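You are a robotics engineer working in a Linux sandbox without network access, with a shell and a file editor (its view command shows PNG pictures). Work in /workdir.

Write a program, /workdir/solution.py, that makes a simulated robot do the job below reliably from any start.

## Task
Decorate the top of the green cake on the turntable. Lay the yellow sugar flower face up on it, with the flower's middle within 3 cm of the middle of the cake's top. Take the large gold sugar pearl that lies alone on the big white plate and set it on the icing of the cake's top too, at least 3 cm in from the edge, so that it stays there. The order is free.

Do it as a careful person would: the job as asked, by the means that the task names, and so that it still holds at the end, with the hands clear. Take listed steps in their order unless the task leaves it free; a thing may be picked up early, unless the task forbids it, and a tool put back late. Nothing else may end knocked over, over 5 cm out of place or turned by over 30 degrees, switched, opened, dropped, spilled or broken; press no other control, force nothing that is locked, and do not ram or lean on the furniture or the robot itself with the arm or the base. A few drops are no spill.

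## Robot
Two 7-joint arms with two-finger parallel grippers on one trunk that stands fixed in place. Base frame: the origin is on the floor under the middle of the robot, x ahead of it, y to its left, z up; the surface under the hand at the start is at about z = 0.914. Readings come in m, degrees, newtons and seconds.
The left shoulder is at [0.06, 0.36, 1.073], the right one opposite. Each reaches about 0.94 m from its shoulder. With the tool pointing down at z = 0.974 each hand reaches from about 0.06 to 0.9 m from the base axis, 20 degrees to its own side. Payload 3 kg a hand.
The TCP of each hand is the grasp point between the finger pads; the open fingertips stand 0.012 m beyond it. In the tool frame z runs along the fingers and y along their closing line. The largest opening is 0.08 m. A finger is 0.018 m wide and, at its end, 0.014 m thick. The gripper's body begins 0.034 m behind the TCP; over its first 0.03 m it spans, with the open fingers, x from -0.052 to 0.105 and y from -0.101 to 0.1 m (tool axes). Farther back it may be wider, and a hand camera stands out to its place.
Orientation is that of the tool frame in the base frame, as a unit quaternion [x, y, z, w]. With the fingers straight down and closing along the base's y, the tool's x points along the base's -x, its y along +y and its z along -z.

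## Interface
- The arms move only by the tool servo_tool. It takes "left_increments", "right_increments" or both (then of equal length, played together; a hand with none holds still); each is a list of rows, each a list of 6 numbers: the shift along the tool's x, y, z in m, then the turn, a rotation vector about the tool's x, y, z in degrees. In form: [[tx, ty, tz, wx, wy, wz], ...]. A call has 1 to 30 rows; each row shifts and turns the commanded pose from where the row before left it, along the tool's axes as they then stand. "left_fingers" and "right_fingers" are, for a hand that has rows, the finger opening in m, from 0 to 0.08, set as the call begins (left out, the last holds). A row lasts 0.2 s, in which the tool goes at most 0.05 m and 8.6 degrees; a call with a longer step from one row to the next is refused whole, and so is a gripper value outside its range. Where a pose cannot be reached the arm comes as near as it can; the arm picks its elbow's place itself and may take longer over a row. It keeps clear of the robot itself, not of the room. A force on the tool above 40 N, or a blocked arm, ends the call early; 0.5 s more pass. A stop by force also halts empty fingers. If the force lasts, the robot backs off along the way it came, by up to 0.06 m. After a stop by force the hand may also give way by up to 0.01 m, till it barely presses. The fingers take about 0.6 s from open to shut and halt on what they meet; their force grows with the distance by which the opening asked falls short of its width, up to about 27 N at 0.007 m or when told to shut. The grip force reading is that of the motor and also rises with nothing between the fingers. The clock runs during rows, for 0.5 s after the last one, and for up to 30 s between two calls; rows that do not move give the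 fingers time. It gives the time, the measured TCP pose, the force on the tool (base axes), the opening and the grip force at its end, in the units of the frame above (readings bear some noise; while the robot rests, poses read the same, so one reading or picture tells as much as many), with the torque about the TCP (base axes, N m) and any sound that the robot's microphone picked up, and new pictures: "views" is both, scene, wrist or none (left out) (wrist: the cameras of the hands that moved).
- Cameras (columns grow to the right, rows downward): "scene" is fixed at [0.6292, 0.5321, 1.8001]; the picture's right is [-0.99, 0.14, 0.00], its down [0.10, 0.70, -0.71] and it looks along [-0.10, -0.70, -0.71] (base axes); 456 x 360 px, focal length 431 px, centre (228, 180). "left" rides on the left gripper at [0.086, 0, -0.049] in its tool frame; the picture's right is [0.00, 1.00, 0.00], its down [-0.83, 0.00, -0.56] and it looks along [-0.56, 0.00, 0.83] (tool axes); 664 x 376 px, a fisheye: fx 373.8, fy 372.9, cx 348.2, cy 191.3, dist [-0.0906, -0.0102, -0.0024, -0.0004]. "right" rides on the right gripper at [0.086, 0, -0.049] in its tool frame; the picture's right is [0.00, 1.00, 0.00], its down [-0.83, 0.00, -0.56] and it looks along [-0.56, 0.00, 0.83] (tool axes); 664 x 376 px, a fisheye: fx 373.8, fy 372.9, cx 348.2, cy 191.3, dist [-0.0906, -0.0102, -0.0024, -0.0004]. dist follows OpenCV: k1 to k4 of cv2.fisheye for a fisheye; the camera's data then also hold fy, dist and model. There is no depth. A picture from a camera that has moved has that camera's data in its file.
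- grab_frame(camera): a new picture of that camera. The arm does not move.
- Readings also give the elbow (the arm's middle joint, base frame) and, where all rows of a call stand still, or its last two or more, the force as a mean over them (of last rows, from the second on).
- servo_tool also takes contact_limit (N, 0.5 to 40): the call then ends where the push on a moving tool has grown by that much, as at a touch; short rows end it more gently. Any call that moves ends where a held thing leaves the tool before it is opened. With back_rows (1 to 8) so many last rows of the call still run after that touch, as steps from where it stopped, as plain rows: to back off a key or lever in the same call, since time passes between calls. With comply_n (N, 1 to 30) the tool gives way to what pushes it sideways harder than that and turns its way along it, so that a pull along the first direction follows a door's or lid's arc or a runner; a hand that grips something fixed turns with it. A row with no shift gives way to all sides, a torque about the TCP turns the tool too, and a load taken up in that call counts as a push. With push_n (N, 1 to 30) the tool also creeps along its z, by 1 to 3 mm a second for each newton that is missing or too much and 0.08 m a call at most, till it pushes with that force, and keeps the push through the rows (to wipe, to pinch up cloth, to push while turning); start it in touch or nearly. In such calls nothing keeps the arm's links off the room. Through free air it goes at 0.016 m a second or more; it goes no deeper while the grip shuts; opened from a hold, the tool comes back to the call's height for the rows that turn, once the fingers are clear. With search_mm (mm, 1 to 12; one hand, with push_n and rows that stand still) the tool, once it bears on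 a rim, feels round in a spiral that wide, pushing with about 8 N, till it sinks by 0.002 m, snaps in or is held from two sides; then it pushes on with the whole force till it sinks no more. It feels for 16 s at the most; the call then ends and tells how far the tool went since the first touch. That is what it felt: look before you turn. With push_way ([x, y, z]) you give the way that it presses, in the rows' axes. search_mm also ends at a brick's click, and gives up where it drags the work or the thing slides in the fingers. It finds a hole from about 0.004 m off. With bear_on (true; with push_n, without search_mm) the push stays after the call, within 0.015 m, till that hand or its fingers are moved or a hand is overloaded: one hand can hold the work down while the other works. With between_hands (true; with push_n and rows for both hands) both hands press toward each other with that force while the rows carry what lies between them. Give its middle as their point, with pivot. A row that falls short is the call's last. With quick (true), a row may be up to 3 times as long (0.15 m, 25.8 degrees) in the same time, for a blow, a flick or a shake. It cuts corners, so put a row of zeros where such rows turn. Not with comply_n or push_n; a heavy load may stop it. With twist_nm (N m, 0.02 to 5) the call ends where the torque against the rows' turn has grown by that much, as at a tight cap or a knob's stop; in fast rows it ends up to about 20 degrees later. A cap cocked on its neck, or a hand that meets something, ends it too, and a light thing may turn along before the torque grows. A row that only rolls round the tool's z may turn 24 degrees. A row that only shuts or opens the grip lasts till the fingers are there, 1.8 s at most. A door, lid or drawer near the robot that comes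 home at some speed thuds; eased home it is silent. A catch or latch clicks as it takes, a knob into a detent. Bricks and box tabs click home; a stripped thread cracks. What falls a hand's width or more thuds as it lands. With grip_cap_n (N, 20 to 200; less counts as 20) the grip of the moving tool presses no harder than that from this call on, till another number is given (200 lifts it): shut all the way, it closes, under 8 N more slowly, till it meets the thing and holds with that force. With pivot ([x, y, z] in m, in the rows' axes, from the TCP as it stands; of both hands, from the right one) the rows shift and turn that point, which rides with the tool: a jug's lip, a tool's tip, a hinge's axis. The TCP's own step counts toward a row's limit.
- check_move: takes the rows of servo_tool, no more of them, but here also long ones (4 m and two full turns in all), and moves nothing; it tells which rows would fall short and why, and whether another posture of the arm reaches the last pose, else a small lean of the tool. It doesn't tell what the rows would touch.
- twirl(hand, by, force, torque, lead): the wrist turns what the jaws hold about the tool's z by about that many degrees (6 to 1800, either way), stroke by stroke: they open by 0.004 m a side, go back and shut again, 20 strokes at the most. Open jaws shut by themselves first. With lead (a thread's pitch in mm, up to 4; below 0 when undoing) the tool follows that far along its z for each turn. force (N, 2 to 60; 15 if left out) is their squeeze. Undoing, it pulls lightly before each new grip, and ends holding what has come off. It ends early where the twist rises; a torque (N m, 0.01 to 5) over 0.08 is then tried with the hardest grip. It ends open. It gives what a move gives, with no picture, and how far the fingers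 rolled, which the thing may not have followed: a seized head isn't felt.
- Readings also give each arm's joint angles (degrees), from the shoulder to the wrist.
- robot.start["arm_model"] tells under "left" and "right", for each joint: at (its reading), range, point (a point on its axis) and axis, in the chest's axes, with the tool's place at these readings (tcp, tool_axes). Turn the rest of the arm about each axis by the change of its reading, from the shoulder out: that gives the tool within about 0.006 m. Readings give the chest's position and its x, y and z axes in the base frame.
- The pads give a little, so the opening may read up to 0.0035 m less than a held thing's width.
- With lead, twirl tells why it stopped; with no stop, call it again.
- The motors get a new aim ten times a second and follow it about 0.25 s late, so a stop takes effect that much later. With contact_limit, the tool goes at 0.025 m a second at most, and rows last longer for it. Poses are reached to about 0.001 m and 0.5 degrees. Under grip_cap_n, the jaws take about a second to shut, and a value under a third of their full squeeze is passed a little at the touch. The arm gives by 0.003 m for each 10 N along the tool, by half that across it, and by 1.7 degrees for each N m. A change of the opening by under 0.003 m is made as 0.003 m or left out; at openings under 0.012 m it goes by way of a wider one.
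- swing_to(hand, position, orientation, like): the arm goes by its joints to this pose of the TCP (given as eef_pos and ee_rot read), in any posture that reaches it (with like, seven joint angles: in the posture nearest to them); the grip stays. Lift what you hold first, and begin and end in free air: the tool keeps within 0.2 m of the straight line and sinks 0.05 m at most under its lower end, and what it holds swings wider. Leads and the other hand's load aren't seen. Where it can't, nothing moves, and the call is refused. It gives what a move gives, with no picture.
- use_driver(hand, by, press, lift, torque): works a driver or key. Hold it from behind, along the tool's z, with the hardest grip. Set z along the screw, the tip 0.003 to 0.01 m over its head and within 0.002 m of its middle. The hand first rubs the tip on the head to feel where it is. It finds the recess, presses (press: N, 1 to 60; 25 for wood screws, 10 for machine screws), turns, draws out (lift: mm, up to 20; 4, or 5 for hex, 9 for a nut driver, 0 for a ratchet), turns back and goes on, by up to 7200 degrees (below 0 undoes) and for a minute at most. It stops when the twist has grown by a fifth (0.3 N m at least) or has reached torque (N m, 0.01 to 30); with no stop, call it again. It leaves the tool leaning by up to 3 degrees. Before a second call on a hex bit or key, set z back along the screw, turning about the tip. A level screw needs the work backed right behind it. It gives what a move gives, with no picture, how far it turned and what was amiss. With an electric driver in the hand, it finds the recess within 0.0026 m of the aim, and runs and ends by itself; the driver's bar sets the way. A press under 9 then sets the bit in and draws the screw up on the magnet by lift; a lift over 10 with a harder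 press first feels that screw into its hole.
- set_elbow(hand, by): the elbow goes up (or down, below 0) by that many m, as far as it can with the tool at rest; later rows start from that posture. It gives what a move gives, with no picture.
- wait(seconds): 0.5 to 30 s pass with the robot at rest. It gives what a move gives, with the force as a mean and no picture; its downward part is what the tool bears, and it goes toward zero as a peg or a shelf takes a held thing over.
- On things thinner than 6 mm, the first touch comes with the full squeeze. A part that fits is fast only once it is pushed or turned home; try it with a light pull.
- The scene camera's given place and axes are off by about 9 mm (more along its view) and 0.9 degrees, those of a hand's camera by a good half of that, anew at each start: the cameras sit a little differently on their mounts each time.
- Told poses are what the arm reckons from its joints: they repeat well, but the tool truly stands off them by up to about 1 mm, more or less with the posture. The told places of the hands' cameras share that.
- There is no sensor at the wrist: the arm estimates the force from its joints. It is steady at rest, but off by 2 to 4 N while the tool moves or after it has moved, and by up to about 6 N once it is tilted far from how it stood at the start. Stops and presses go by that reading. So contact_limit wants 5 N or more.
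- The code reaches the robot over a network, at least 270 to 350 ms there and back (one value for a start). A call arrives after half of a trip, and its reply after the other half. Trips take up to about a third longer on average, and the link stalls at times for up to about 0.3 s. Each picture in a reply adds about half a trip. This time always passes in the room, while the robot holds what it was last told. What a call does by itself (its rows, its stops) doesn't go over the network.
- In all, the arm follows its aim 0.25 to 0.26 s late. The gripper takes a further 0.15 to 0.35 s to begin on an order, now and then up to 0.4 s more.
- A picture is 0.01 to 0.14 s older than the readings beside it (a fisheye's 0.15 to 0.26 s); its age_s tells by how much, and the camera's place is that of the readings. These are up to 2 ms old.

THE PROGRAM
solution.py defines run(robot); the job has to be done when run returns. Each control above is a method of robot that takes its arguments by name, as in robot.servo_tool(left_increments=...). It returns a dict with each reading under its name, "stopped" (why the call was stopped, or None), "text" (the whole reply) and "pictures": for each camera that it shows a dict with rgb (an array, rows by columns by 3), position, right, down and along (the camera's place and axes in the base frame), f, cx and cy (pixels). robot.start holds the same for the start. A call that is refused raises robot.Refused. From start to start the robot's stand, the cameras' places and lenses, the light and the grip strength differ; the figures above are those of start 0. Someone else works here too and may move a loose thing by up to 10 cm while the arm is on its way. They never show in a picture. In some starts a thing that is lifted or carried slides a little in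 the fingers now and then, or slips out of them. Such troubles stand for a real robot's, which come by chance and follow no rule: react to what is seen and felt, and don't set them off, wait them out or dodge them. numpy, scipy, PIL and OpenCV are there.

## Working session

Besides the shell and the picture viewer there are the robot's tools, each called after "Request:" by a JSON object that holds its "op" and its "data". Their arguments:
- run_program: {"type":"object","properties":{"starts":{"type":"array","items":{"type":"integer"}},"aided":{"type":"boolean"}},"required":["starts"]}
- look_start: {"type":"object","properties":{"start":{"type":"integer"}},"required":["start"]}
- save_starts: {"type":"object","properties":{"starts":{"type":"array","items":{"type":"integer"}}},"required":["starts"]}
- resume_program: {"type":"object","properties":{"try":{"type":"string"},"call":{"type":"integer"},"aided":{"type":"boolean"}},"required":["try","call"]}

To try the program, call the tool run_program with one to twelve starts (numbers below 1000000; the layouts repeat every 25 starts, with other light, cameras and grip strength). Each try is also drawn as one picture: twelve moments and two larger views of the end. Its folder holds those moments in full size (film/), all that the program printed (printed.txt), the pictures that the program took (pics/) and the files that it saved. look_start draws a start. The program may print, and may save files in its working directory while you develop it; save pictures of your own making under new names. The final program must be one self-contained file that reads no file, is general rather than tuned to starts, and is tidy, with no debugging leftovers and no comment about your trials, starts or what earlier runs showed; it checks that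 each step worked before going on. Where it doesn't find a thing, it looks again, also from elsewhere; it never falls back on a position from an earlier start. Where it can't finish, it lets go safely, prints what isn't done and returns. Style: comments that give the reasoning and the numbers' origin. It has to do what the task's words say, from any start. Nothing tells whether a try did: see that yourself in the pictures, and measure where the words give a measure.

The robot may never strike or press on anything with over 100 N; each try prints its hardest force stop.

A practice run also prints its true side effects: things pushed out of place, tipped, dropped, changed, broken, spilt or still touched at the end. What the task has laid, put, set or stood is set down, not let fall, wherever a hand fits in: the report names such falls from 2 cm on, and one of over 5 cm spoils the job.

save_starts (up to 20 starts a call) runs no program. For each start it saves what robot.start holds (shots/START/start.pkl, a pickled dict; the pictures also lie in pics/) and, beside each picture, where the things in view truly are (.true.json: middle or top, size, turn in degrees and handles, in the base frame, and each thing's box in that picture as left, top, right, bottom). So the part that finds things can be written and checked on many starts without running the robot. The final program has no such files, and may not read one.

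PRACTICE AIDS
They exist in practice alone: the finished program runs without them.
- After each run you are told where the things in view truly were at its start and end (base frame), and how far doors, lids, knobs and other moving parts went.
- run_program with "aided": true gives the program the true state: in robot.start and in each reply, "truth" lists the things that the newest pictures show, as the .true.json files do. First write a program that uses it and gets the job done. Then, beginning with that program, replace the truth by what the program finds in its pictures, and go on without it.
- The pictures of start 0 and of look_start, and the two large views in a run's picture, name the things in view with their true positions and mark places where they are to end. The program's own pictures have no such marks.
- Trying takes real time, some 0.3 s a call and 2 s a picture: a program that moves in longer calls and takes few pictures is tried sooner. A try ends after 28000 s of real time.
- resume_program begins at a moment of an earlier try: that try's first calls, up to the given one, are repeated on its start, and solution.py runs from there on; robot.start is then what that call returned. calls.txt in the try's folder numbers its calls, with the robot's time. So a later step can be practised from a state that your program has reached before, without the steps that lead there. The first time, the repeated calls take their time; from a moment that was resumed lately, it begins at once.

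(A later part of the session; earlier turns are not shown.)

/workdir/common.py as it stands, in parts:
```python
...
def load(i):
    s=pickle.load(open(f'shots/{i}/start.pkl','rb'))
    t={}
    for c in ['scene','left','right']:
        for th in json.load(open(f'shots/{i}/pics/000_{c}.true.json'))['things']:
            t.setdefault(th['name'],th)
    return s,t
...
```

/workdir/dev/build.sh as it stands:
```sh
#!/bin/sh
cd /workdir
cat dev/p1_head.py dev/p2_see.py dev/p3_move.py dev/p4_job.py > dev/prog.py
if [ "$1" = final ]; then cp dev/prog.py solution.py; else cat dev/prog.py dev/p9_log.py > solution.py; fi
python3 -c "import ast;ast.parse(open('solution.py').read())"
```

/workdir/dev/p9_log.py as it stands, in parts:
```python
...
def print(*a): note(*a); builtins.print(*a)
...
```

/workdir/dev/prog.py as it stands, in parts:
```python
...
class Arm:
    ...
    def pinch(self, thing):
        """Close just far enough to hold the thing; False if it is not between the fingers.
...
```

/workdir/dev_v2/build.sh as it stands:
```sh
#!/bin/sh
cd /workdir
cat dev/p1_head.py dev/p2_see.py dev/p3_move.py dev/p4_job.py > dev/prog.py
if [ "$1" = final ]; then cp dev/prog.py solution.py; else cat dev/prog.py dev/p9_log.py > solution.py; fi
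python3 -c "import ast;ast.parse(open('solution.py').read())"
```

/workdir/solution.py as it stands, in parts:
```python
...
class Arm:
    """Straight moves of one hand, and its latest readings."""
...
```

Request:
{"op": "run_program", "data": {"starts": [17,10,4,1,11,6,9,13], "aided": true}}

```text
start 17: the program ran to its end; ended at 151 s after 115 calls; force stops 0; side effects: flower broken; picture: runs/011_start17/film.png
truly, at the start (base frame, m): yellow sugar flower middle [0.54, -0.05, 0.918], turned -90.0 degrees; cake top top [0.835, -0.097, 1.197], turned -90.0 degrees; large gold pearl middle [0.51, 0.16, 0.927], turned -90.0 degrees
truly, at the end (base frame, m): yellow sugar flower middle [0.541, -0.051, 0.918], turned -90.0 degrees; cake top top [0.835, -0.097, 1.197], turned -90.0 degrees; large gold pearl middle [0.51, 0.16, 0.927], turned -90.0 degrees; pink icing comb middle [0.63, -0.2, 0.915], turned -90.0 degrees; small paint bowl middle [0.678, 0.079, 0.937], turned -90.0 degrees; side plate middle [0.51, 0.16, 0.924], turned -90.0 degrees; cake turntable middle [0.831, -0.105, 0.968], turned -90.0 degrees; turntable platter middle [0.831, -0.105, 1.037], turned to 0.0 degrees (shut 0.0, open 360.0); cake board middle [0.832, -0.099, 1.045], turned -90.0 degrees; green cake middle [0.835, -0.097, 1.122], turned -90.0 degrees; wide black brush bristles middle [0.62, 0.299, 0.92], turned to 0.4 degrees (shut 0.0, open 55.0); wooden paint brush middle [0.841, 0.214, 0.918], turned -156.0 degrees; white pearl dish middle [0.665, -0.44, 0.924], turned -90.0 degrees; wide black brush middle [0.614, 0.388, 0.919], turned -86.0 degrees
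truly, parts that move: turntable platter turns from 0 (shut) to 360 (open) degrees: 0 at the start, 0 to 0 on the way, 0 at the end; wooden paint brush bristles turns from 0 (shut) to 55 (open) degrees: 0.3 at the start, 0.3 to 0.3 on the way, 0.3 at the end; third wall cupboard cupboard door turns from 0 (shut) to 94 (open) degrees: 0 at the start, 0 to 0 on the way, 0 at the end; wide black brush bristles turns from 0 (shut) to 55 (open) degrees: 0.4 at the start, 0.4 to 0.4 on the way, 0.4 at the end; fine red brush bristles turns from 0 (shut) to 55 (open) degrees: 0.3 at the start, 0.3 to 0.3 on the way, 0.3 at the end; top tool cabinet drawer slides from 0 (shut) to 475 (open) mm: 0 at the start, 0 to 0 on the way, 0 at the end

start 10: the program ran to its end; ended at 157 s after 115 calls; force stops 0; side effects: none; picture: runs/011_start10/film.png
truly, at the start (base frame, m): yellow sugar flower middle [0.54, -0.15, 0.918], turned -90.0 degrees; cake top top [0.835, -0.197, 1.197], turned -90.0 degrees; large gold pearl middle [0.51, 0.06, 0.927], turned -90.0 degrees
truly, at the end (base frame, m): yellow sugar flower middle [0.54, -0.149, 0.918], turned -90.0 degrees; cake top top [0.835, -0.197, 1.197], turned -90.0 degrees; pink icing comb middle [0.63, -0.3, 0.915], turned -90.0 degrees; small paint bowl middle [0.678, -0.021, 0.937], turned -90.0 degrees; side plate middle [0.51, 0.06, 0.924], turned -90.0 degrees; cake turntable middle [0.831, -0.205, 0.968], turned -90.0 degrees; turntable platter middle [0.831, -0.205, 1.037], turned to 0.0 degrees (shut 0.0, open 360.0); cake board middle [0.832, -0.199, 1.045], turned -90.0 degrees; green cake middle [0.835, -0.197, 1.122], turned -90.0 degrees; wide black brush bristles middle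 [0.62, 0.199, 0.92], turned to 0.4 degrees (shut 0.0, open 55.0); wooden paint brush middle [0.841, 0.114, 0.918], turned -156.0 degrees; white pearl dish middle [0.665, -0.54, 0.924], turned -90.0 degrees; wide black brush middle [0.614, 0.288, 0.919], turned -86.0 degrees
truly, parts that move: turntable platter turns from 0 (shut) to 360 (open) degrees: 0 at the start, 0 to 0 on the way, 0 at the end; wooden paint brush bristles turns from 0 (shut) to 55 (open) degrees: 0.3 at the start, 0.3 to 0.3 on the way, 0.3 at the end; third wall cupboard cupboard door turns from 0 (shut) to 94 (open) degrees: 0 at the start, 0 to 0 on the way, 0 at the end; wide black brush bristles turns from 0 (shut) to 55 (open) degrees: 0.4 at the start, 0.4 to 0.4 on the way, 0.4 at the end; fine red brush bristles turns from 0 (shut) to 55 (open) degrees: 0.3 at the start, 0.3 to 0.3 on the way, 0.3 at the end; top tool cabinet drawer slides from 0 (shut) to 475 (open) mm: 0 at the start, 0 to 0 on the way, 0 at the end

start 4: the program ran to its end; ended at 155 s after 115 calls; force stops 0; side effects: flower broken; picture: runs/011_start4/film.png
truly, at the start (base frame, m): yellow sugar flower middle [0.49, -0.1, 0.918], turned -90.0 degrees; cake top top [0.785, -0.146, 1.197], turned -90.0 degrees
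truly, at the end (base frame, m): yellow sugar flower middle [0.49, -0.1, 0.918], turned -90.0 degrees; large gold pearl middle [0.46, 0.11, 0.927], turned -90.0 degrees; pink icing comb middle [0.58, -0.25, 0.915], turned -90.0 degrees; small paint bowl middle [0.628, 0.03, 0.937], turned -90.0 degrees; side plate middle [0.46, 0.11, 0.924], turned -90.0 degrees; cake turntable middle [0.781, -0.155, 0.968], turned -90.0 degrees; turntable platter middle [0.781, -0.155, 1.037], turned to 0.0 degrees (shut 0.0, open 360.0); cake board middle [0.782, -0.149, 1.045], turned -90.0 degrees; green cake middle [0.785, -0.146, 1.122], turned -90.0 degrees; wide black brush bristles middle [0.57, 0.249, 0.92], turned to 0.4 degrees (shut 0.0, open 55.0); wooden paint brush middle [0.791, 0.164, 0.918], turned -156.0 degrees; white pearl dish middle [0.615, -0.49, 0.924], turned -90.0 degrees; wide black brush middle [0.564, 0.339, 0.919], turned -86.0 degrees
truly, parts that move: turntable platter turns from 0 (shut) to 360 (open) degrees: 0 at the start, 0 to 0 on the way, 0 at the end; wooden paint brush bristles turns from 0 (shut) to 55 (open) degrees: 0.3 at the start, 0.3 to 0.3 on the way, 0.3 at the end; third wall cupboard cupboard door turns from 0 (shut) to 94 (open) degrees: 0 at the start, 0 to 0 on the way, 0 at the end; wide black brush bristles turns from 0 (shut) to 55 (open) degrees: 0.4 at the start, 0.4 to 0.4 on the way, 0.4 at the end; fine red brush bristles turns from 0 (shut) to 55 (open) degrees: 0.3 at the start, 0.3 to 0.3 on the way, 0.3 at the end; top tool cabinet drawer slides from 0 (shut) to 475 (open) mm: 0 at the start, 0 to 0 on the way, 0 at the end

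start 1: the program ran to its end; ended at 149 s after 115 calls; force stops 0; side effects: flower broken; picture: runs/011_start1/film.png
truly, at the start (base frame, m): yellow sugar flower middle [0.49, -0.1, 0.918], turned -90.0 degrees; cake top top [0.785, -0.147, 1.197], turned -90.0 degrees; large gold pearl middle [0.46, 0.11, 0.927], turned -90.0 degrees
truly, at the end (base frame, m): yellow sugar flower middle [0.49, -0.1, 0.918], turned -90.0 degrees; cake top top [0.785, -0.147, 1.197], turned -90.0 degrees; large gold pearl middle [0.46, 0.11, 0.927], turned -90.0 degrees; pink icing comb middle [0.58, -0.25, 0.915], turned -90.0 degrees; small paint bowl middle [0.628, 0.029, 0.937], turned -90.0 degrees; side plate middle [0.46, 0.11, 0.924], turned -90.0 degrees; cake turntable middle [0.781, -0.155, 0.968], turned -90.0 degrees; turntable platter middle [0.781, -0.155, 1.037], turned to 0.0 degrees (shut 0.0, open 360.0); cake board middle [0.782, -0.149, 1.045], turned -90.0 degrees; green cake middle [0.785, -0.147, 1.122], turned -90.0 degrees; wide black brush bristles middle [0.57, 0.249, 0.92], turned to 0.4 degrees (shut 0.0, open 55.0); wooden paint brush middle [0.791, 0.164, 0.918], turned -156.0 degrees; white pearl dish middle [0.615, -0.49, 0.924], turned -90.0 degrees; wide black brush middle [0.564, 0.338, 0.919], turned -86.0 degrees
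truly, parts that move: turntable platter turns from 0 (shut) to 360 (open) degrees: 0 at the start, 0 to 0 on the way, 0 at the end; third wall cupboard cupboard door turns from 0 (shut) to 94 (open) degrees: 0 at the start, 0 to 0 on the way, 0 at the end; wide black brush bristles turns from 0 (shut) to 55 (open) degrees: 0.4 at the start, 0.4 to 0.4 on the way, 0.4 at the end; fine red brush bristles turns from 0 (shut) to 55 (open) degrees: 0.3 at the start, 0.3 to 0.3 on the way, 0.3 at the end; wooden paint brush bristles turns from 0 (shut) to 55 (open) degrees: 0.3 at the start, 0.3 to 0.3 on the way, 0.3 at the end; top tool cabinet drawer slides from 0 (shut) to 475 (open) mm: 0 at the start, 0 to 0 on the way, 0 at the end

start 11: the program ran to its end; ended at 152 s after 115 calls; force stops 0; side effects: flower broken; picture: runs/011_start11/film.png
truly, at the start (base frame, m): yellow sugar flower middle [0.49, -0.15, 0.918], turned -90.0 degrees; cake top top [0.785, -0.197, 1.197], turned -90.0 degrees; large gold pearl middle [0.46, 0.06, 0.927], turned -90.0 degrees; green cake middle [0.785, -0.197, 1.122], turned -90.0 degrees; side plate middle [0.46, 0.06, 0.924], turned -90.0 degrees
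truly, at the end (base frame, m): yellow sugar flower middle [0.49, -0.151, 0.918], turned -90.0 degrees; cake top top [0.785, -0.197, 1.197], turned -90.0 degrees; large gold pearl middle [0.46, 0.06, 0.927], turned -90.0 degrees; pink icing comb middle [0.58, -0.3, 0.915], turned -90.0 degrees; small paint bowl middle [0.628, -0.021, 0.937], turned -90.0 degrees; side plate middle [0.46, 0.06, 0.924], turned -90.0 degrees; cake turntable middle [0.781, -0.205, 0.968], turned -90.0 degrees; turntable platter middle [0.781, -0.205, 1.037], turned to 0.0 degrees (shut 0.0, open 360.0); cake board middle [0.782, -0.199, 1.045], turned -90.0 degrees; green cake middle [0.785, -0.197, 1.122], turned -90.0 degrees; wide black brush bristles middle [0.57, 0.199, 0.92], turned to 0.4 degrees (shut 0.0, open 55.0); wooden paint brush middle [0.791, 0.114, 0.918], turned -156.0 degrees; white pearl dish middle [0.615, -0.54, 0.924], turned -90.0 degrees; wide black brush middle [0.564, 0.288, 0.919], turned -86.0 degrees
truly, parts that move: turntable platter turns from 0 (shut) to 360 (open) degrees: 0 at the start, 0 to 0 on the way, 0 at the end; third wall cupboard cupboard door turns from 0 (shut) to 94 (open) degrees: 0 at the start, 0 to 0 on the way, 0 at the end; wide black brush bristles turns from 0 (shut) to 55 (open) degrees: 0.4 at the start, 0.4 to 0.4 on the way, 0.4 at the end; fine red brush bristles turns from 0 (shut) to 55 (open) degrees: 0.3 at the start, 0.3 to 0.3 on the way, 0.3 at the end; wooden paint brush bristles turns from 0 (shut) to 55 (open) degrees: 0.3 at the start, 0.3 to 0.3 on the way, 0.3 at the end; top tool cabinet drawer slides from 0 (shut) to 475 (open) mm: 0 at the start, 0 to 0 on the way, 0 at the end

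start 6: the program ran to its end; ended at 163 s after 127 calls; force stops 0; side effects: flower broken; picture: runs/011_start6/film.png
truly, at the start (base frame, m): yellow sugar flower middle [0.54, -0.1, 0.918], turned -90.0 degrees; cake top top [0.835, -0.147, 1.197], turned -90.0 degrees; large gold pearl middle [0.51, 0.11, 0.927], turned -90.0 degrees
truly, at the end (base frame, m): yellow sugar flower middle [0.51, -0.172, 0.918], turned -92.0 degrees; cake top top [0.835, -0.147, 1.197], turned -90.0 degrees; pink icing comb middle [0.63, -0.25, 0.915], turned -90.0 degrees; small paint bowl middle [0.678, 0.029, 0.937], turned -90.0 degrees; side plate middle [0.51, 0.11, 0.924], turned -90.0 degrees; cake turntable middle [0.831, -0.155, 0.968], turned -90.0 degrees; turntable platter middle [0.831, -0.155, 1.037], turned to 0.0 degrees (shut 0.0, open 360.0); cake board middle [0.832, -0.149, 1.045], turned -90.0 degrees; white pearl dish middle [0.665, -0.49, 0.924], turned -90.0 degrees; green cake middle [0.835, -0.147, 1.122], turned -90.0 degrees; wide black brush bristles middle [0.62, 0.249, 0.92], turned to 0.4 degrees (shut 0.0, open 55.0)
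truly, parts that move: turntable platter turns from 0 (shut) to 360 (open) degrees: 0 at the start, 0 to 0 on the way, 0 at the end; wooden paint brush bristles turns from 0 (shut) to 55 (open) degrees: 0.3 at the start, 0.3 to 0.3 on the way, 0.3 at the end; third wall cupboard cupboard door turns from 0 (shut) to 94 (open) degrees: 0 at the start, 0 to 0 on the way, 0 at the end; wide black brush bristles turns from 0 (shut) to 55 (open) degrees: 0.4 at the start, 0.4 to 0.4 on the way, 0.4 at the end; fine red brush bristles turns from 0 (shut) to 55 (open) degrees: 0.3 at the start, 0.3 to 0.3 on the way, 0.3 at the end; top tool cabinet drawer slides from 0 (shut) to 475 (open) mm: 0 at the start, 0 to 0 on the way, 0 at the end

start 9: the program ran to its end; ended at 170 s after 129 calls; force stops 0; side effects: flower broken; picture: runs/011_start9/film.png
truly, at the start (base frame, m): yellow sugar flower middle [0.54, -0.1, 0.918], turned -90.0 degrees; cake top top [0.835, -0.146, 1.197], turned -90.0 degrees; large gold pearl middle [0.51, 0.11, 0.927], turned -90.0 degrees
truly, at the end (base frame, m): yellow sugar flower middle [0.446, -0.097, 0.918], turned -95.0 degrees; side plate middle [0.51, 0.11, 0.924], turned -90.0 degrees; pink icing comb middle [0.63, -0.25, 0.915], turned -90.0 degrees; small paint bowl middle [0.678, 0.03, 0.937], turned -90.0 degrees; wide black brush bristles middle [0.62, 0.249, 0.92], turned to 0.4 degrees (shut 0.0, open 55.0); cake turntable middle [0.831, -0.155, 0.968], turned -90.0 degrees; turntable platter middle [0.831, -0.155, 1.037], turned to 0.0 degrees (shut 0.0, open 360.0); cake board middle [0.832, -0.149, 1.045], turned -90.0 degrees; left base cupboard door middle [0.354, -0.042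, 0.51], turned to 0.0 degrees (shut 0.0, open 108.0); green cake middle [0.835, -0.146, 1.122], turned -90.0 degrees
truly, parts that move: turntable platter turns from 0 (shut) to 360 (open) degrees: 0 at the start, 0 to 0 on the way, 0 at the end; wooden paint brush bristles turns from 0 (shut) to 55 (open) degrees: 0.3 at the start, 0.3 to 0.3 on the way, 0.3 at the end; third wall cupboard cupboard door turns from 0 (shut) to 94 (open) degrees: 0 at the start, 0 to 0 on the way, 0 at the end; wide black brush bristles turns from 0 (shut) to 55 (open) degrees: 0.4 at the start, 0.4 to 0.4 on the way, 0.4 at the end; fine red brush bristles turns from 0 (shut) to 55 (open) degrees: 0.3 at the start, 0.3 to 0.3 on the way, 0.3 at the end; top tool cabinet drawer slides from 0 (shut) to 475 (open) mm: 0 at the start, 0 to 0 on the way, 0 at the end; left base cupboard door turns from 0 (shut) to 108 (open) degrees: 0 at the start, 0 to 0 on the way, 0 at the end

start 13: the program ran to its end; ended at 143 s after 115 calls; force stops 0; side effects: flower broken; picture: runs/011_start13/film.png
truly, at the start (base frame, m): yellow sugar flower middle [0.49, -0.1, 0.918], turned -90.0 degrees; cake top top [0.785, -0.146, 1.197], turned -90.0 degrees; large gold pearl middle [0.46, 0.11, 0.927], turned -90.0 degrees
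truly, at the end (base frame, m): yellow sugar flower middle [0.49, -0.1, 0.918], turned -90.0 degrees; cake top top [0.785, -0.146, 1.197], turned -90.0 degrees; large gold pearl middle [0.46, 0.11, 0.927], turned -90.0 degrees; pink icing comb middle [0.58, -0.25, 0.915], turned -90.0 degrees; small paint bowl middle [0.628, 0.03, 0.937], turned -90.0 degrees; side plate middle [0.46, 0.11, 0.924], turned -90.0 degrees; cake turntable middle [0.781, -0.155, 0.968], turned -90.0 degrees; turntable platter middle [0.781, -0.155, 1.037], turned to 0.0 degrees (shut 0.0, open 360.0); cake board middle [0.782, -0.149, 1.045], turned -90.0 degrees; wooden paint brush bristles middle [0.712, 0.13, 0.918], turned to 0.3 degrees (shut 0.0, open 55.0); green cake middle [0.785, -0.146, 1.122], turned -90.0 degrees; wide black brush bristles middle [0.57, 0.249, 0.92], turned to 0.4 degrees (shut 0.0, open 55.0); wooden paint brush middle [0.791, 0.164, 0.918], turned -156.0 degrees; white pearl dish middle [0.615, -0.49, 0.924], turned -90.0 degrees; wide black brush middle [0.564, 0.339, 0.919], turned -86.0 degrees
truly, parts that move: turntable platter turns from 0 (shut) to 360 (open) degrees: 0 at the start, 0 to 0 on the way, 0 at the end; wooden paint brush bristles turns from 0 (shut) to 55 (open) degrees: 0.3 at the start, 0.3 to 0.3 on the way, 0.3 at the end; third wall cupboard cupboard door turns from 0 (shut) to 94 (open) degrees: 0 at the start, 0 to 0 on the way, 0 at the end; wide black brush bristles turns from 0 (shut) to 55 (open) degrees: 0.4 at the start, 0.4 to 0.4 on the way, 0.4 at the end; fine red brush bristles turns from 0 (shut) to 55 (open) degrees: 0.3 at the start, 0.3 to 0.3 on the way, 0.3 at the end; top tool cabinet drawer slides from 0 (shut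) to 475 (open) mm: 0 at the start, 0 to 0 on the way, 0 at the end
```

```bash
cd /workdir; python3 - <<'E'
import pickle
S=[17,10,4,1,11,6,9,13]
D={s:pickle.load(open(f'runs/011_start{s}/pinch.pkl','rb')) for s in S}
print(' '*9,*[f'{s:^17}' for s in S])
for i in range(23):
    row=[]
    for s in S:
        w,k,a,b,c=D[s][i]
        row.append(f"{c[0]*1000:4.1f} {a[1]:4.1f} {max(b[1],c[1]) if max(b[1],c[1])>8 else c[1]:4.1f}{'!' if a[2] or b[2] or c[2] else ' '} |")
    print(f'{w*1000:5.1f} {k} |',*row)
E
```

```text
                 17                10                 4                 1                11                 6                 9                13        
 31.2 0 | 31.3  1.2  1.0  | 31.4  0.7  0.9  | 31.5  1.1  1.3  | 31.4  1.7  0.9  | 31.2  1.1  0.8  | 31.4  0.6  0.7  | 31.2  1.1  0.9  | 31.3  1.2  1.5  |
 31.1 1 | 30.3  3.9  4.3  | 30.2  4.6  4.0  | 30.2  3.8  4.7  | 29.8  5.3  4.9  | 29.8  5.2  4.9  | 30.4  3.6  3.9  | 30.0  4.2  4.3  | 29.9  5.0  4.7  |
 31.0 0 | 30.3  4.0  4.8  | 30.2  4.6  3.9  | 30.0  4.3  4.0  | 31.4  1.4  1.6  | 31.2  1.4  1.6  | 30.4  3.1  3.9  | 30.0  4.3  4.9  | 31.3  1.2  1.3  |
 30.8 1 | 30.3  4.4  4.5  | 30.2  4.8  4.0  | 30.0  4.4  3.6  | 30.0  4.5  4.6  | 29.8  4.7  5.3  | 30.4  3.8  3.5  | 30.0  4.5  4.8  | 29.9  4.7  5.3  |
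 30.7 0 | 30.3  4.7  4.3  | 30.8  0.1  0.7  | 30.7  0.0  0.3  | 29.8  4.6  4.8  | 30.4 20.1  0.1  | 31.0  1.8  1.9  | 30.0  4.1  5.0  | 29.9  5.4  4.9  |
 30.6 1 | 30.9  2.1  1.5  | 30.8  0.5  0.2  | 30.7  0.2  0.1  | 31.0 19.7  0.0  | 30.4  0.1  0.1  | 30.4 15.0  0.0  | 30.8 18.2  0.1  | 29.9  5.0  5.9  |
 30.5 0 | 30.3 18.3  0.0! | 30.8  0.3  0.7  | 30.7  0.2  0.1  | 31.0  0.0  0.1  | 30.4  0.1  0.1  | 30.4  0.1  0.0  | 30.8  0.2  0.0  | 29.9  4.9  6.2  |
 30.4 1 | 30.3  0.0  0.1  | 30.8  0.1  0.0  | 30.7  0.1  0.1  | 31.0  0.1  0.0  | 30.4  0.0  0.1  | 30.4  0.0  0.1  | 29.8  0.1  0.1  | 29.9  5.6  5.1  |
 30.2 0 | 30.3  0.1  0.1  | 30.2  0.6  1.0  | 30.2  1.2  1.2  | 29.8  0.1  0.1  | 30.4  0.0  0.1  | 30.4  0.1  0.1  | 29.8  0.1  0.2  | 30.6  2.8  3.2  |
 30.1 1 | 30.3  0.0  0.0  | 30.4 17.0  0.6  | 30.2 18.2  0.7  | 29.8  0.1  0.0  | 30.4  0.1  0.1  | 30.4  0.1  0.0  | 29.8  0.2  0.1  | 30.2 20.8  0.1! |
 30.0 0 | 30.3  0.0  0.1  | 30.1  0.2  0.8  | 30.5  0.2  1.2  | 29.8  0.1  0.0  | 30.4  0.0  0.0  | 30.4  0.0  0.2  | 29.8  0.1  0.1  | 30.2  0.2  0.0  |
 29.9 1 | 29.9  1.3  1.3  | 30.0 17.4  0.1  | 30.0  1.2  1.3  | 29.8  0.0  0.0  | 29.4  0.0  0.1  | 29.7  1.0  0.5  | 29.8  0.1  0.0  | 30.2  0.0  0.2  |
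 29.8 0 | 29.9  1.3  0.7  | 29.9  0.0  1.0  | 30.0  0.1  0.6  | 29.8  0.1  0.0  | 29.4  0.0  0.1  | 29.7  0.7  0.0  | 29.8  0.1  0.1  | 29.2  0.0  0.1  |
 29.6 1 | 28.6  3.9  4.4  | 28.6  4.1  3.7  | 28.5  4.4  4.5  | 29.8  0.1  0.0  | 29.4  0.0  0.0  | 30.0  0.1  0.3  | 29.8  0.0  0.1  | 29.2  0.1  0.1  |
 29.5 0 | 28.6  4.2  4.1  | 29.8  0.3  0.5  | 28.5  4.6  4.0  | 29.8  0.0  0.0  | 29.4  0.1  0.1  | 30.0  0.2  0.1  | 29.8  0.1  0.1  | 29.2  0.1  0.1  |
 29.4 1 | 28.6  5.1  4.3  | 28.6  3.7  4.0  | 28.5  4.8  4.4  | 29.8  0.1  0.2  | 29.4  0.1  0.1  | 29.4  0.7  1.4  | 29.2  1.1  1.4  | 29.2  0.0  0.1  |
 29.2 0 | 29.2 21.0  0.6  | 28.4  4.5  4.3  | 29.5  0.1  0.6  | 29.1  0.6  0.7  | 29.4  0.1  0.1  | 28.4  3.7  4.0  | 29.2  0.2  0.8  | 29.2  0.0  0.2  |
 29.0 1 | 29.2  0.2  0.1  | 29.3  0.7  1.4  | 29.0  1.1  1.5  | 29.3  0.2  0.2  | 29.4  0.1  0.0  | 29.0 16.1  0.2  | 27.8  4.2  4.4  | 29.2  0.0  0.2  |
 28.8 0 | 28.9  1.3  1.2  | 28.1  4.1  3.8  | 28.0  4.0  3.5  | 27.6  4.9  4.4  | 28.4  0.3  0.3  | 29.0  0.1  0.0  | 28.6  0.1  0.4  | 29.2  0.1  0.0  |
 28.6 1 | 27.5  4.7  4.4  | 28.1  3.9  3.8  | 29.0 19.9 20.5  | 28.9  1.4  1.0  | 28.4  0.0  0.2  | 29.0  0.0  0.0  | 28.6  0.0  0.1  | 28.4  0.2  0.9  |
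 28.4 0 | 28.6  0.0  0.9  | 28.8  2.1  1.9  | 28.5  1.0  1.9  | 28.3  2.5  2.0! | 28.4  0.0  0.1  | 28.4  1.4  1.2  | 28.8  0.1  0.0  | 28.4  0.5  0.9  |
 28.2 1 | 27.2  4.1  4.1  | 28.7  2.5  2.2  | 25.5 20.6 20.7  | 27.6  4.8  4.5  | 28.4  0.0  0.1  | 28.4 16.9  0.8  | 28.8  0.0  0.0  | 28.4  0.0  0.7  |
 28.0 0 | 27.2  3.8  4.0  | 28.6  2.1  2.4  | 28.3  2.6  2.3  | 27.7  0.0  0.4  | 28.4  0.0  0.0  | 27.1  3.6  4.1  | 28.0  1.5  1.0  | 28.1  1.2  1.3  |
```

```bash
cd /workdir; cat > /tmp/exp.py <<'E'

class Done(Exception): pass
def pinch(self, thing):
    Z=[0]*6
    def one(rows, w=None, **k):
        if w is not None: k['right_fingers']=float(w)
        r=self.robot._r.servo_tool(right_increments=rows, **k)
        return (r['right_width'], r['right_grasp_force'], bool(r['stopped']), r['clock'])
    X=lambda d:[d,0,0,0,0,0]
    Y=lambda d:[0,0,0,0,0,d]
    out=[]; nat=0.0317
    rng=np.random.default_rng(int(abs(self.robot.start['left_eef_pos'][0])*1e4))
    for i in range(27):
        v=i//9
        w=nat-rng.uniform(0.0014,0.0024)
        o=one([X(-0.0006)] if v==0 else [Z], w+0.008)
        rows=[[X(0.0006)],[Y(1),Y(-1),Y(1),Y(-1),Y(0.5),Y(-0.5),Y(0.2),Y(-0.2)],[Z]*8][v]
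        a=one(rows,w); b=one([Z])
        out.append((float(w),v,nat,o,a,b))
        if b[1]<0.6: nat=min(nat,b[0])
        elif b[1]<8: nat=b[0]+b[1]/2.9
    pickle.dump(out, open('pinch.pkl','wb'))
    one([Z],0.05)
    raise Done
Arm.pinch=pinch
_r2=run
def run(robot):
    try: _r2(robot)
    except Done: pass
E
sh dev/build.sh; cat /tmp/exp.py >> solution.py
```

```text
(no output)
```

Request:
{"op": "run_program", "data": {"starts": [17,10,4,1,11,13]}}

```text
start 17: the program crashed; ended at 36 s after 26 calls; force stops 0; side effects: flower is still touched; picture: runs/012_start17/film.png
truly, at the start (base frame, m): yellow sugar flower middle [0.54, -0.05, 0.918], turned -90.0 degrees; cake top top [0.835, -0.097, 1.197], turned -90.0 degrees; large gold pearl middle [0.51, 0.16, 0.927], turned -90.0 degrees
truly, at the end (base frame, m): yellow sugar flower middle [0.54, -0.051, 0.919], turned -90.0 degrees; cake top top [0.835, -0.097, 1.197], turned -90.0 degrees; large gold pearl middle [0.51, 0.16, 0.927], turned -90.0 degrees; pink icing comb middle [0.63, -0.2, 0.915], turned -90.0 degrees; small paint bowl middle [0.678, 0.079, 0.937], turned -90.0 degrees; side plate middle [0.51, 0.16, 0.924], turned -90.0 degrees; cake turntable middle [0.831, -0.105, 0.968], turned -90.0 degrees; turntable platter middle [0.831, -0.105, 1.037], turned to 0.0 degrees (shut 0.0, open 360.0); cake board middle [0.832, -0.099, 1.045], turned -90.0 degrees; green cake middle [0.835, -0.097, 1.122], turned -90.0 degrees; wide black brush bristles middle [0.62, 0.299, 0.92], turned to 0.4 degrees (shut 0.0, open 55.0); wooden paint brush middle [0.841, 0.214, 0.918], turned -156.0 degrees; white pearl dish middle [0.665, -0.44, 0.924], turned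 -90.0 degrees; wide black brush middle [0.614, 0.388, 0.919], turned -86.0 degrees
truly, parts that move: turntable platter turns from 0 (shut) to 360 (open) degrees: 0 at the start, 0 to 0 on the way, 0 at the end; wooden paint brush bristles turns from 0 (shut) to 55 (open) degrees: 0.3 at the start, 0.3 to 0.3 on the way, 0.3 at the end; third wall cupboard cupboard door turns from 0 (shut) to 94 (open) degrees: 0 at the start, 0 to 0 on the way, 0 at the end; wide black brush bristles turns from 0 (shut) to 55 (open) degrees: 0.4 at the start, 0.4 to 0.4 on the way, 0.4 at the end; fine red brush bristles turns from 0 (shut) to 55 (open) degrees: 0.3 at the start, 0.3 to 0.3 on the way, 0.3 at the end; top tool cabinet drawer slides from 0 (shut) to 475 (open) mm: 0 at the start, 0 to 0 on the way, 0 at the end
Traceback (most recent call last):
  File "solution.py", line 788, in run
    try: _r2(robot)
         ~~~^^^^^^^
  File "solution.py", line 759, in run
    try: _run(spy)
         ~~~~^^^^^
  File "solution.py", line 722, in run
    Decorator(robot).decorate()
    ~~~~~~~~~~~~~~~~~~~~~~~~~^^
  File "solution.py", line 718, in decorate
    self.attempt(lambda: self.put(thing, self.pick(thing)))
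    ~~~~~~~~~~~~^^^^^^^^^^^^^^^^^^^^^^^^^^^^^^^^^^^^^^^^^^^
  File "solution.py", line 690, in attempt
    return step()
  File "solution.py", line 718, in <lambda>
    self.attempt(lambda: self.put(thing, self.pick(thing)))
                                         ~~~~~~~~~^^^^^^^
  File "solution.py", line 658, in pick
    if not self.arm.pinch(thing):
           ~~~~~~~~~~~~~~^^^^^^^
  File "solution.py", line 776, in pinch
    o=one([X(-0.0006)] if v==0 else [Z], w+0.008)
  File "solution.py", line 767, in one
    r=self.robot._r.servo_tool(right_increments=rows, **k)
Refused: 1.6562400010827996 is not a number from 0 to 0.08

start 10: the program crashed; ended at 36 s after 26 calls; force stops 0; side effects: flower is still touched; picture: runs/012_start10/film.png
truly, at the start (base frame, m): yellow sugar flower middle [0.54, -0.15, 0.918], turned -90.0 degrees; cake top top [0.835, -0.197, 1.197], turned -90.0 degrees; large gold pearl middle [0.51, 0.06, 0.927], turned -90.0 degrees
truly, at the end (base frame, m): yellow sugar flower middle [0.54, -0.149, 0.918], turned -90.0 degrees; cake top top [0.835, -0.197, 1.197], turned -90.0 degrees; pink icing comb middle [0.63, -0.3, 0.915], turned -90.0 degrees; small paint bowl middle [0.678, -0.021, 0.937], turned -90.0 degrees; side plate middle [0.51, 0.06, 0.924], turned -90.0 degrees; cake turntable middle [0.831, -0.205, 0.968], turned -90.0 degrees; turntable platter middle [0.831, -0.205, 1.037], turned to 0.0 degrees (shut 0.0, open 360.0); cake board middle [0.832, -0.199, 1.045], turned -90.0 degrees; green cake middle [0.835, -0.197, 1.122], turned -90.0 degrees; wide black brush bristles middle [0.62, 0.199, 0.92], turned to 0.4 degrees (shut 0.0, open 55.0); wooden paint brush middle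 [0.841, 0.114, 0.918], turned -156.0 degrees; white pearl dish middle [0.665, -0.54, 0.924], turned -90.0 degrees; wide black brush middle [0.614, 0.288, 0.919], turned -86.0 degrees
truly, parts that move: turntable platter turns from 0 (shut) to 360 (open) degrees: 0 at the start, 0 to 0 on the way, 0 at the end; wooden paint brush bristles turns from 0 (shut) to 55 (open) degrees: 0.3 at the start, 0.3 to 0.3 on the way, 0.3 at the end; third wall cupboard cupboard door turns from 0 (shut) to 94 (open) degrees: 0 at the start, 0 to 0 on the way, 0 at the end; wide black brush bristles turns from 0 (shut) to 55 (open) degrees: 0.4 at the start, 0.4 to 0.4 on the way, 0.4 at the end; fine red brush bristles turns from 0 (shut) to 55 (open) degrees: 0.3 at the start, 0.3 to 0.3 on the way, 0.3 at the end; top tool cabinet drawer slides from 0 (shut) to 475 (open) mm: 0 at the start, 0 to 0 on the way, 0 at the end
Traceback (most recent call last):
  File "solution.py", line 788, in run
    try: _r2(robot)
         ~~~^^^^^^^
  File "solution.py", line 759, in run
    try: _run(spy)
         ~~~~^^^^^
  File "solution.py", line 722, in run
    Decorator(robot).decorate()
    ~~~~~~~~~~~~~~~~~~~~~~~~~^^
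  File "solution.py", line 718, in decorate
    self.attempt(lambda: self.put(thing, self.pick(thing)))
    ~~~~~~~~~~~~^^^^^^^^^^^^^^^^^^^^^^^^^^^^^^^^^^^^^^^^^^^
  File "solution.py", line 690, in attempt
    return step()
  File "solution.py", line 718, in <lambda>
    self.attempt(lambda: self.put(thing, self.pick(thing)))
                                         ~~~~~~~~~^^^^^^^
  File "solution.py", line 658, in pick
    if not self.arm.pinch(thing):
           ~~~~~~~~~~~~~~^^^^^^^
  File "solution.py", line 776, in pinch
    o=one([X(-0.0006)] if v==0 else [Z], w+0.008)
  File "solution.py", line 767, in one
    r=self.robot._r.servo_tool(right_increments=rows, **k)
Refused: 0.31262466911364706 is not a number from 0 to 0.08

start 4: the program crashed; ended at 36 s after 26 calls; force stops 0; side effects: flower is still touched; picture: runs/012_start4/film.png
truly, at the start (base frame, m): yellow sugar flower middle [0.49, -0.1, 0.918], turned -90.0 degrees; cake top top [0.785, -0.146, 1.197], turned -90.0 degrees
truly, at the end (base frame, m): yellow sugar flower middle [0.49, -0.1, 0.918], turned -90.0 degrees; large gold pearl middle [0.46, 0.11, 0.927], turned -90.0 degrees; pink icing comb middle [0.58, -0.25, 0.915], turned -90.0 degrees; small paint bowl middle [0.628, 0.03, 0.937], turned -90.0 degrees; side plate middle [0.46, 0.11, 0.924], turned -90.0 degrees; cake turntable middle [0.781, -0.155, 0.968], turned -90.0 degrees; turntable platter middle [0.781, -0.155, 1.037], turned to 0.0 degrees (shut 0.0, open 360.0); cake board middle [0.782, -0.149, 1.045], turned -90.0 degrees; green cake middle [0.785, -0.146, 1.122], turned -90.0 degrees; wide black brush bristles middle [0.57, 0.249, 0.92], turned to 0.4 degrees (shut 0.0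, open 55.0); wooden paint brush middle [0.791, 0.164, 0.918], turned -156.0 degrees; white pearl dish middle [0.615, -0.49, 0.924], turned -90.0 degrees; wide black brush middle [0.564, 0.339, 0.919], turned -86.0 degrees
truly, parts that move: turntable platter turns from 0 (shut) to 360 (open) degrees: 0 at the start, 0 to 0 on the way, 0 at the end; wooden paint brush bristles turns from 0 (shut) to 55 (open) degrees: 0.3 at the start, 0.3 to 0.3 on the way, 0.3 at the end; third wall cupboard cupboard door turns from 0 (shut) to 94 (open) degrees: 0 at the start, 0 to 0 on the way, 0 at the end; wide black brush bristles turns from 0 (shut) to 55 (open) degrees: 0.4 at the start, 0.4 to 0.4 on the way, 0.4 at the end; fine red brush bristles turns from 0 (shut) to 55 (open) degrees: 0.3 at the start, 0.3 to 0.3 on the way, 0.3 at the end; top tool cabinet drawer slides from 0 (shut) to 475 (open) mm: 0 at the start, 0 to 0 on the way, 0 at the end
Traceback (most recent call last):
  File "solution.py", line 788, in run
    try: _r2(robot)
         ~~~^^^^^^^
  File "solution.py", line 759, in run
    try: _run(spy)
         ~~~~^^^^^
  File "solution.py", line 722, in run
    Decorator(robot).decorate()
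    ~~~~~~~~~~~~~~~~~~~~~~~~~^^
  File "solution.py", line 718, in decorate
    self.attempt(lambda: self.put(thing, self.pick(thing)))
    ~~~~~~~~~~~~^^^^^^^^^^^^^^^^^^^^^^^^^^^^^^^^^^^^^^^^^^^
  File "solution.py", line 690, in attempt
    return step()
  File "solution.py", line 718, in <lambda>
    self.attempt(lambda: self.put(thing, self.pick(thing)))
                                         ~~~~~~~~~^^^^^^^
  File "solution.py", line 658, in pick
    if not self.arm.pinch(thing):
           ~~~~~~~~~~~~~~^^^^^^^
  File "solution.py", line 776, in pinch
    o=one([X(-0.0006)] if v==0 else [Z], w+0.008)
  File "solution.py", line 767, in one
    r=self.robot._r.servo_tool(right_increments=rows, **k)
Refused: 0.6579753330106315 is not a number from 0 to 0.08

start 1: the program crashed; ended at 37 s after 26 calls; force stops 0; side effects: flower is still touched; picture: runs/012_start1/film.png
truly, at the start (base frame, m): yellow sugar flower middle [0.49, -0.1, 0.918], turned -90.0 degrees; cake top top [0.785, -0.147, 1.197], turned -90.0 degrees; large gold pearl middle [0.46, 0.11, 0.927], turned -90.0 degrees
truly, at the end (base frame, m): yellow sugar flower middle [0.489, -0.098, 0.918], turned -90.0 degrees; cake top top [0.785, -0.147, 1.197], turned -90.0 degrees; large gold pearl middle [0.46, 0.11, 0.927], turned -90.0 degrees; pink icing comb middle [0.58, -0.25, 0.915], turned -90.0 degrees; small paint bowl middle [0.628, 0.029, 0.937], turned -90.0 degrees; side plate middle [0.46, 0.11, 0.924], turned -90.0 degrees; cake turntable middle [0.781, -0.155, 0.968], turned -90.0 degrees; turntable platter middle [0.781, -0.155, 1.037], turned to 0.0 degrees (shut 0.0, open 360.0); cake board middle [0.782, -0.149, 1.045], turned -90.0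 degrees; green cake middle [0.785, -0.147, 1.122], turned -90.0 degrees; wide black brush bristles middle [0.57, 0.249, 0.92], turned to 0.4 degrees (shut 0.0, open 55.0); wooden paint brush middle [0.791, 0.164, 0.918], turned -156.0 degrees; white pearl dish middle [0.615, -0.49, 0.924], turned -90.0 degrees; wide black brush middle [0.564, 0.338, 0.919], turned -86.0 degrees
truly, parts that move: turntable platter turns from 0 (shut) to 360 (open) degrees: 0 at the start, 0 to 0 on the way, 0 at the end; third wall cupboard cupboard door turns from 0 (shut) to 94 (open) degrees: 0 at the start, 0 to 0 on the way, 0 at the end; wide black brush bristles turns from 0 (shut) to 55 (open) degrees: 0.4 at the start, 0.4 to 0.4 on the way, 0.4 at the end; fine red brush bristles turns from 0 (shut) to 55 (open) degrees: 0.3 at the start, 0.3 to 0.3 on the way, 0.3 at the end; wooden paint brush bristles turns from 0 (shut) to 55 (open) degrees: 0.3 at the start, 0.3 to 0.3 on the way, 0.3 at the end; top tool cabinet drawer slides from 0 (shut) to 475 (open) mm: 0 at the start, 0 to 0 on the way, 0 at the end
Traceback (most recent call last):
  File "solution.py", line 788, in run
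    try: _r2(robot)
         ~~~^^^^^^^
  File "solution.py", line 759, in run
    try: _run(spy)
         ~~~~^^^^^
  File "solution.py", line 722, in run
    Decorator(robot).decorate()
    ~~~~~~~~~~~~~~~~~~~~~~~~~^^
  File "solution.py", line 718, in decorate
    self.attempt(lambda: self.put(thing, self.pick(thing)))
    ~~~~~~~~~~~~^^^^^^^^^^^^^^^^^^^^^^^^^^^^^^^^^^^^^^^^^^^
  File "solution.py", line 690, in attempt
    return step()
  File "solution.py", line 718, in <lambda>
    self.attempt(lambda: self.put(thing, self.pick(thing)))
                                         ~~~~~~~~~^^^^^^^
  File "solution.py", line 658, in pick
    if not self.arm.pinch(thing):
           ~~~~~~~~~~~~~~^^^^^^^
  File "solution.py", line 776, in pinch
    o=one([X(-0.0006)] if v==0 else [Z], w+0.008)
  File "solution.py", line 767, in one
    r=self.robot._r.servo_tool(right_increments=rows, **k)
Refused: 1.9670716661144518 is not a number from 0 to 0.08

start 11: the program crashed; ended at 38 s after 26 calls; force stops 0; side effects: flower is still touched; picture: runs/012_start11/film.png
truly, at the start (base frame, m): yellow sugar flower middle [0.49, -0.15, 0.918], turned -90.0 degrees; cake top top [0.785, -0.197, 1.197], turned -90.0 degrees; large gold pearl middle [0.46, 0.06, 0.927], turned -90.0 degrees; green cake middle [0.785, -0.197, 1.122], turned -90.0 degrees; side plate middle [0.46, 0.06, 0.924], turned -90.0 degrees
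truly, at the end (base frame, m): yellow sugar flower middle [0.49, -0.151, 0.918], turned -90.0 degrees; cake top top [0.785, -0.197, 1.197], turned -90.0 degrees; large gold pearl middle [0.46, 0.06, 0.927], turned -90.0 degrees; pink icing comb middle [0.58, -0.3, 0.915], turned -90.0 degrees; small paint bowl middle [0.628, -0.021, 0.937], turned -90.0 degrees; side plate middle [0.46, 0.06, 0.924], turned -90.0 degrees; cake turntable middle [0.781, -0.205, 0.968], turned -90.0 degrees; turntable platter middle [0.781, -0.205, 1.037], turned to 0.0 degrees (shut 0.0, open 360.0); cake board middle [0.782, -0.199, 1.045], turned -90.0 degrees; green cake middle [0.785, -0.197, 1.122], turned -90.0 degrees; wide black brush bristles middle [0.57, 0.199, 0.92], turned to 0.4 degrees (shut 0.0, open 55.0); wooden paint brush middle [0.791, 0.114, 0.918], turned -156.0 degrees; white pearl dish middle [0.615, -0.54, 0.924], turned -90.0 degrees; wide black brush middle [0.564, 0.288, 0.919], turned -86.0 degrees
truly, parts that move: turntable platter turns from 0 (shut) to 360 (open) degrees: 0 at the start, 0 to 0 on the way, 0 at the end; third wall cupboard cupboard door turns from 0 (shut) to 94 (open) degrees: 0 at the start, 0 to 0 on the way, 0 at the end; wide black brush bristles turns from 0 (shut) to 55 (open) degrees: 0.4 at the start, 0.4 to 0.4 on the way, 0.4 at the end; fine red brush bristles turns from 0 (shut) to 55 (open) degrees: 0.3 at the start, 0.3 to 0.3 on the way, 0.3 at the end; wooden paint brush bristles turns from 0 (shut) to 55 (open) degrees: 0.3 at the start, 0.3 to 0.3 on the way, 0.3 at the end; top tool cabinet drawer slides from 0 (shut) to 475 (open) mm: 0 at the start, 0 to 0 on the way, 0 at the end
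Traceback (most recent call last):
  File "solution.py", line 788, in run
    try: _r2(robot)
         ~~~^^^^^^^
  File "solution.py", line 759, in run
    try: _run(spy)
         ~~~~^^^^^
  File "solution.py", line 722, in run
    Decorator(robot).decorate()
    ~~~~~~~~~~~~~~~~~~~~~~~~~^^
  File "solution.py", line 718, in decorate
    self.attempt(lambda: self.put(thing, self.pick(thing)))
    ~~~~~~~~~~~~^^^^^^^^^^^^^^^^^^^^^^^^^^^^^^^^^^^^^^^^^^^
  File "solution.py", line 690, in attempt
    return step()
  File "solution.py", line 718, in <lambda>
    self.attempt(lambda: self.put(thing, self.pick(thing)))
                                         ~~~~~~~~~^^^^^^^
  File "solution.py", line 658, in pick
    if not self.arm.pinch(thing):
           ~~~~~~~~~~~~~~^^^^^^^
  File "solution.py", line 776, in pinch
    o=one([X(-0.0006)] if v==0 else [Z], w+0.008)
  File "solution.py", line 767, in one
    r=self.robot._r.servo_tool(right_increments=rows, **k)
Refused: 2.2766245594560086 is not a number from 0 to 0.08

start 13: the program crashed; ended at 35 s after 26 calls; force stops 0; side effects: flower is still touched; picture: runs/012_start13/film.png
truly, at the start (base frame, m): yellow sugar flower middle [0.49, -0.1, 0.918], turned -90.0 degrees; cake top top [0.785, -0.146, 1.197], turned -90.0 degrees; large gold pearl middle [0.46, 0.11, 0.927], turned -90.0 degrees
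truly, at the end (base frame, m): yellow sugar flower middle [0.49, -0.101, 0.919], turned -90.0 degrees; cake top top [0.785, -0.146, 1.197], turned -90.0 degrees; large gold pearl middle [0.46, 0.11, 0.927], turned -90.0 degrees; pink icing comb middle [0.58, -0.25, 0.915], turned -90.0 degrees; small paint bowl middle [0.628, 0.03, 0.937], turned -90.0 degrees; side plate middle [0.46, 0.11, 0.924], turned -90.0 degrees; cake turntable middle [0.781, -0.155, 0.968], turned -90.0 degrees; turntable platter middle [0.781, -0.155, 1.037], turned to 0.0 degrees (shut 0.0, open 360.0); cake board middle [0.782, -0.149, 1.045], turned -90.0 degrees; wooden paint brush bristles middle [0.712, 0.13, 0.918], turned to 0.3 degrees (shut 0.0, open 55.0); green cake middle [0.785, -0.146, 1.122], turned -90.0 degrees; wide black brush bristles middle [0.57, 0.249, 0.92], turned to 0.4 degrees (shut 0.0, open 55.0); wooden paint brush middle [0.791, 0.164, 0.918], turned -156.0 degrees; white pearl dish middle [0.615, -0.49, 0.924], turned -90.0 degrees; wide black brush middle [0.564, 0.339, 0.919], turned -86.0 degrees
truly, parts that move: turntable platter turns from 0 (shut) to 360 (open) degrees: 0 at the start, 0 to 0 on the way, 0 at the end; wooden paint brush bristles turns from 0 (shut) to 55 (open) degrees: 0.3 at the start, 0.3 to 0.3 on the way, 0.3 at the end; third wall cupboard cupboard door turns from 0 (shut) to 94 (open) degrees: 0 at the start, 0 to 0 on the way, 0 at the end; wide black brush bristles turns from 0 (shut) to 55 (open) degrees: 0.4 at the start, 0.4 to 0.4 on the way, 0.4 at the end; fine red brush bristles turns from 0 (shut) to 55 (open) degrees: 0.3 at the start, 0.3 to 0.3 on the way, 0.3 at the end; top tool cabinet drawer slides from 0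 (shut) to 475 (open) mm: 0 at the start, 0 to 0 on the way, 0 at the end
Traceback (most recent call last):
  File "solution.py", line 788, in run
    try: _r2(robot)
         ~~~^^^^^^^
  File "solution.py", line 759, in run
    try: _run(spy)
         ~~~~^^^^^
  File "solution.py", line 722, in run
    Decorator(robot).decorate()
    ~~~~~~~~~~~~~~~~~~~~~~~~~^^
  File "solution.py", line 718, in decorate
    self.attempt(lambda: self.put(thing, self.pick(thing)))
    ~~~~~~~~~~~~^^^^^^^^^^^^^^^^^^^^^^^^^^^^^^^^^^^^^^^^^^^
  File "solution.py", line 690, in attempt
    return step()
  File "solution.py", line 718, in <lambda>
    self.attempt(lambda: self.put(thing, self.pick(thing)))
                                         ~~~~~~~~~^^^^^^^
  File "solution.py", line 658, in pick
    if not self.arm.pinch(thing):
           ~~~~~~~~~~~~~~^^^^^^^
  File "solution.py", line 776, in pinch
    o=one([X(-0.0006)] if v==0 else [Z], w+0.008)
  File "solution.py", line 767, in one
    r=self.robot._r.servo_tool(right_increments=rows, **k)
Refused: 1.5876893341674105 is not a number from 0 to 0.08
```

```bash
cd /workdir; python3 - <<'E'
import pickle
S=[17,10,4,1,11,13]
D={s:pickle.load(open(f'runs/012_start{s}/pinch.pkl','rb')) for s in S}
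for i in range(27):
    row=[]
    for s in S:
        w,v,nat,o,a,b=D[s][i]
        row.append(f"{w*1000:4.1f}:{a[0]*1000:4.1f}/{a[1]:4.1f} {b[0]*1000:4.1f}/{b[1]:4.1f}{'!' if a[2] or b[2] else ' '}{a[3]-o[3]:3.1f}|")
    print(v,*row)
E
```

```text
Traceback (most recent call last):
  File "<stdin>", line 3, in <module>
FileNotFoundError: [Errno 2] No such file or directory: 'runs/012_start17/pinch.pkl'
```

```bash
cd /workdir; sed -i 's#b\[1\]/2.9#b[1]/2900#' /tmp/exp.py; sh dev/build.sh; cat /tmp/exp.py >> solution.py; cat > dev/showpinch.py <<'E'
import pickle,sys,glob
R=sorted(glob.glob(f'runs/{sys.argv[1]}_*'))
D=[pickle.load(open(r+'/pinch.pkl','rb')) for r in R]
print(R)
for i in range(max(map(len,D))):
    row=[]
    for d in D:
        if i>=len(d): row.append(' '*29); continue
        w,v,nat,o,a,b=d[i]
        row.append(f"{w*1000:4.1f}:{a[0]*1000:4.1f}/{a[1]:4.1f} {b[0]*1000:4.1f}/{b[1]:4.1f}{'!' if a[2] or b[2] else ' '}{a[3]-o[3]:3.1f}|")
    print(v,*row)
E
```

```text
(no output)
```

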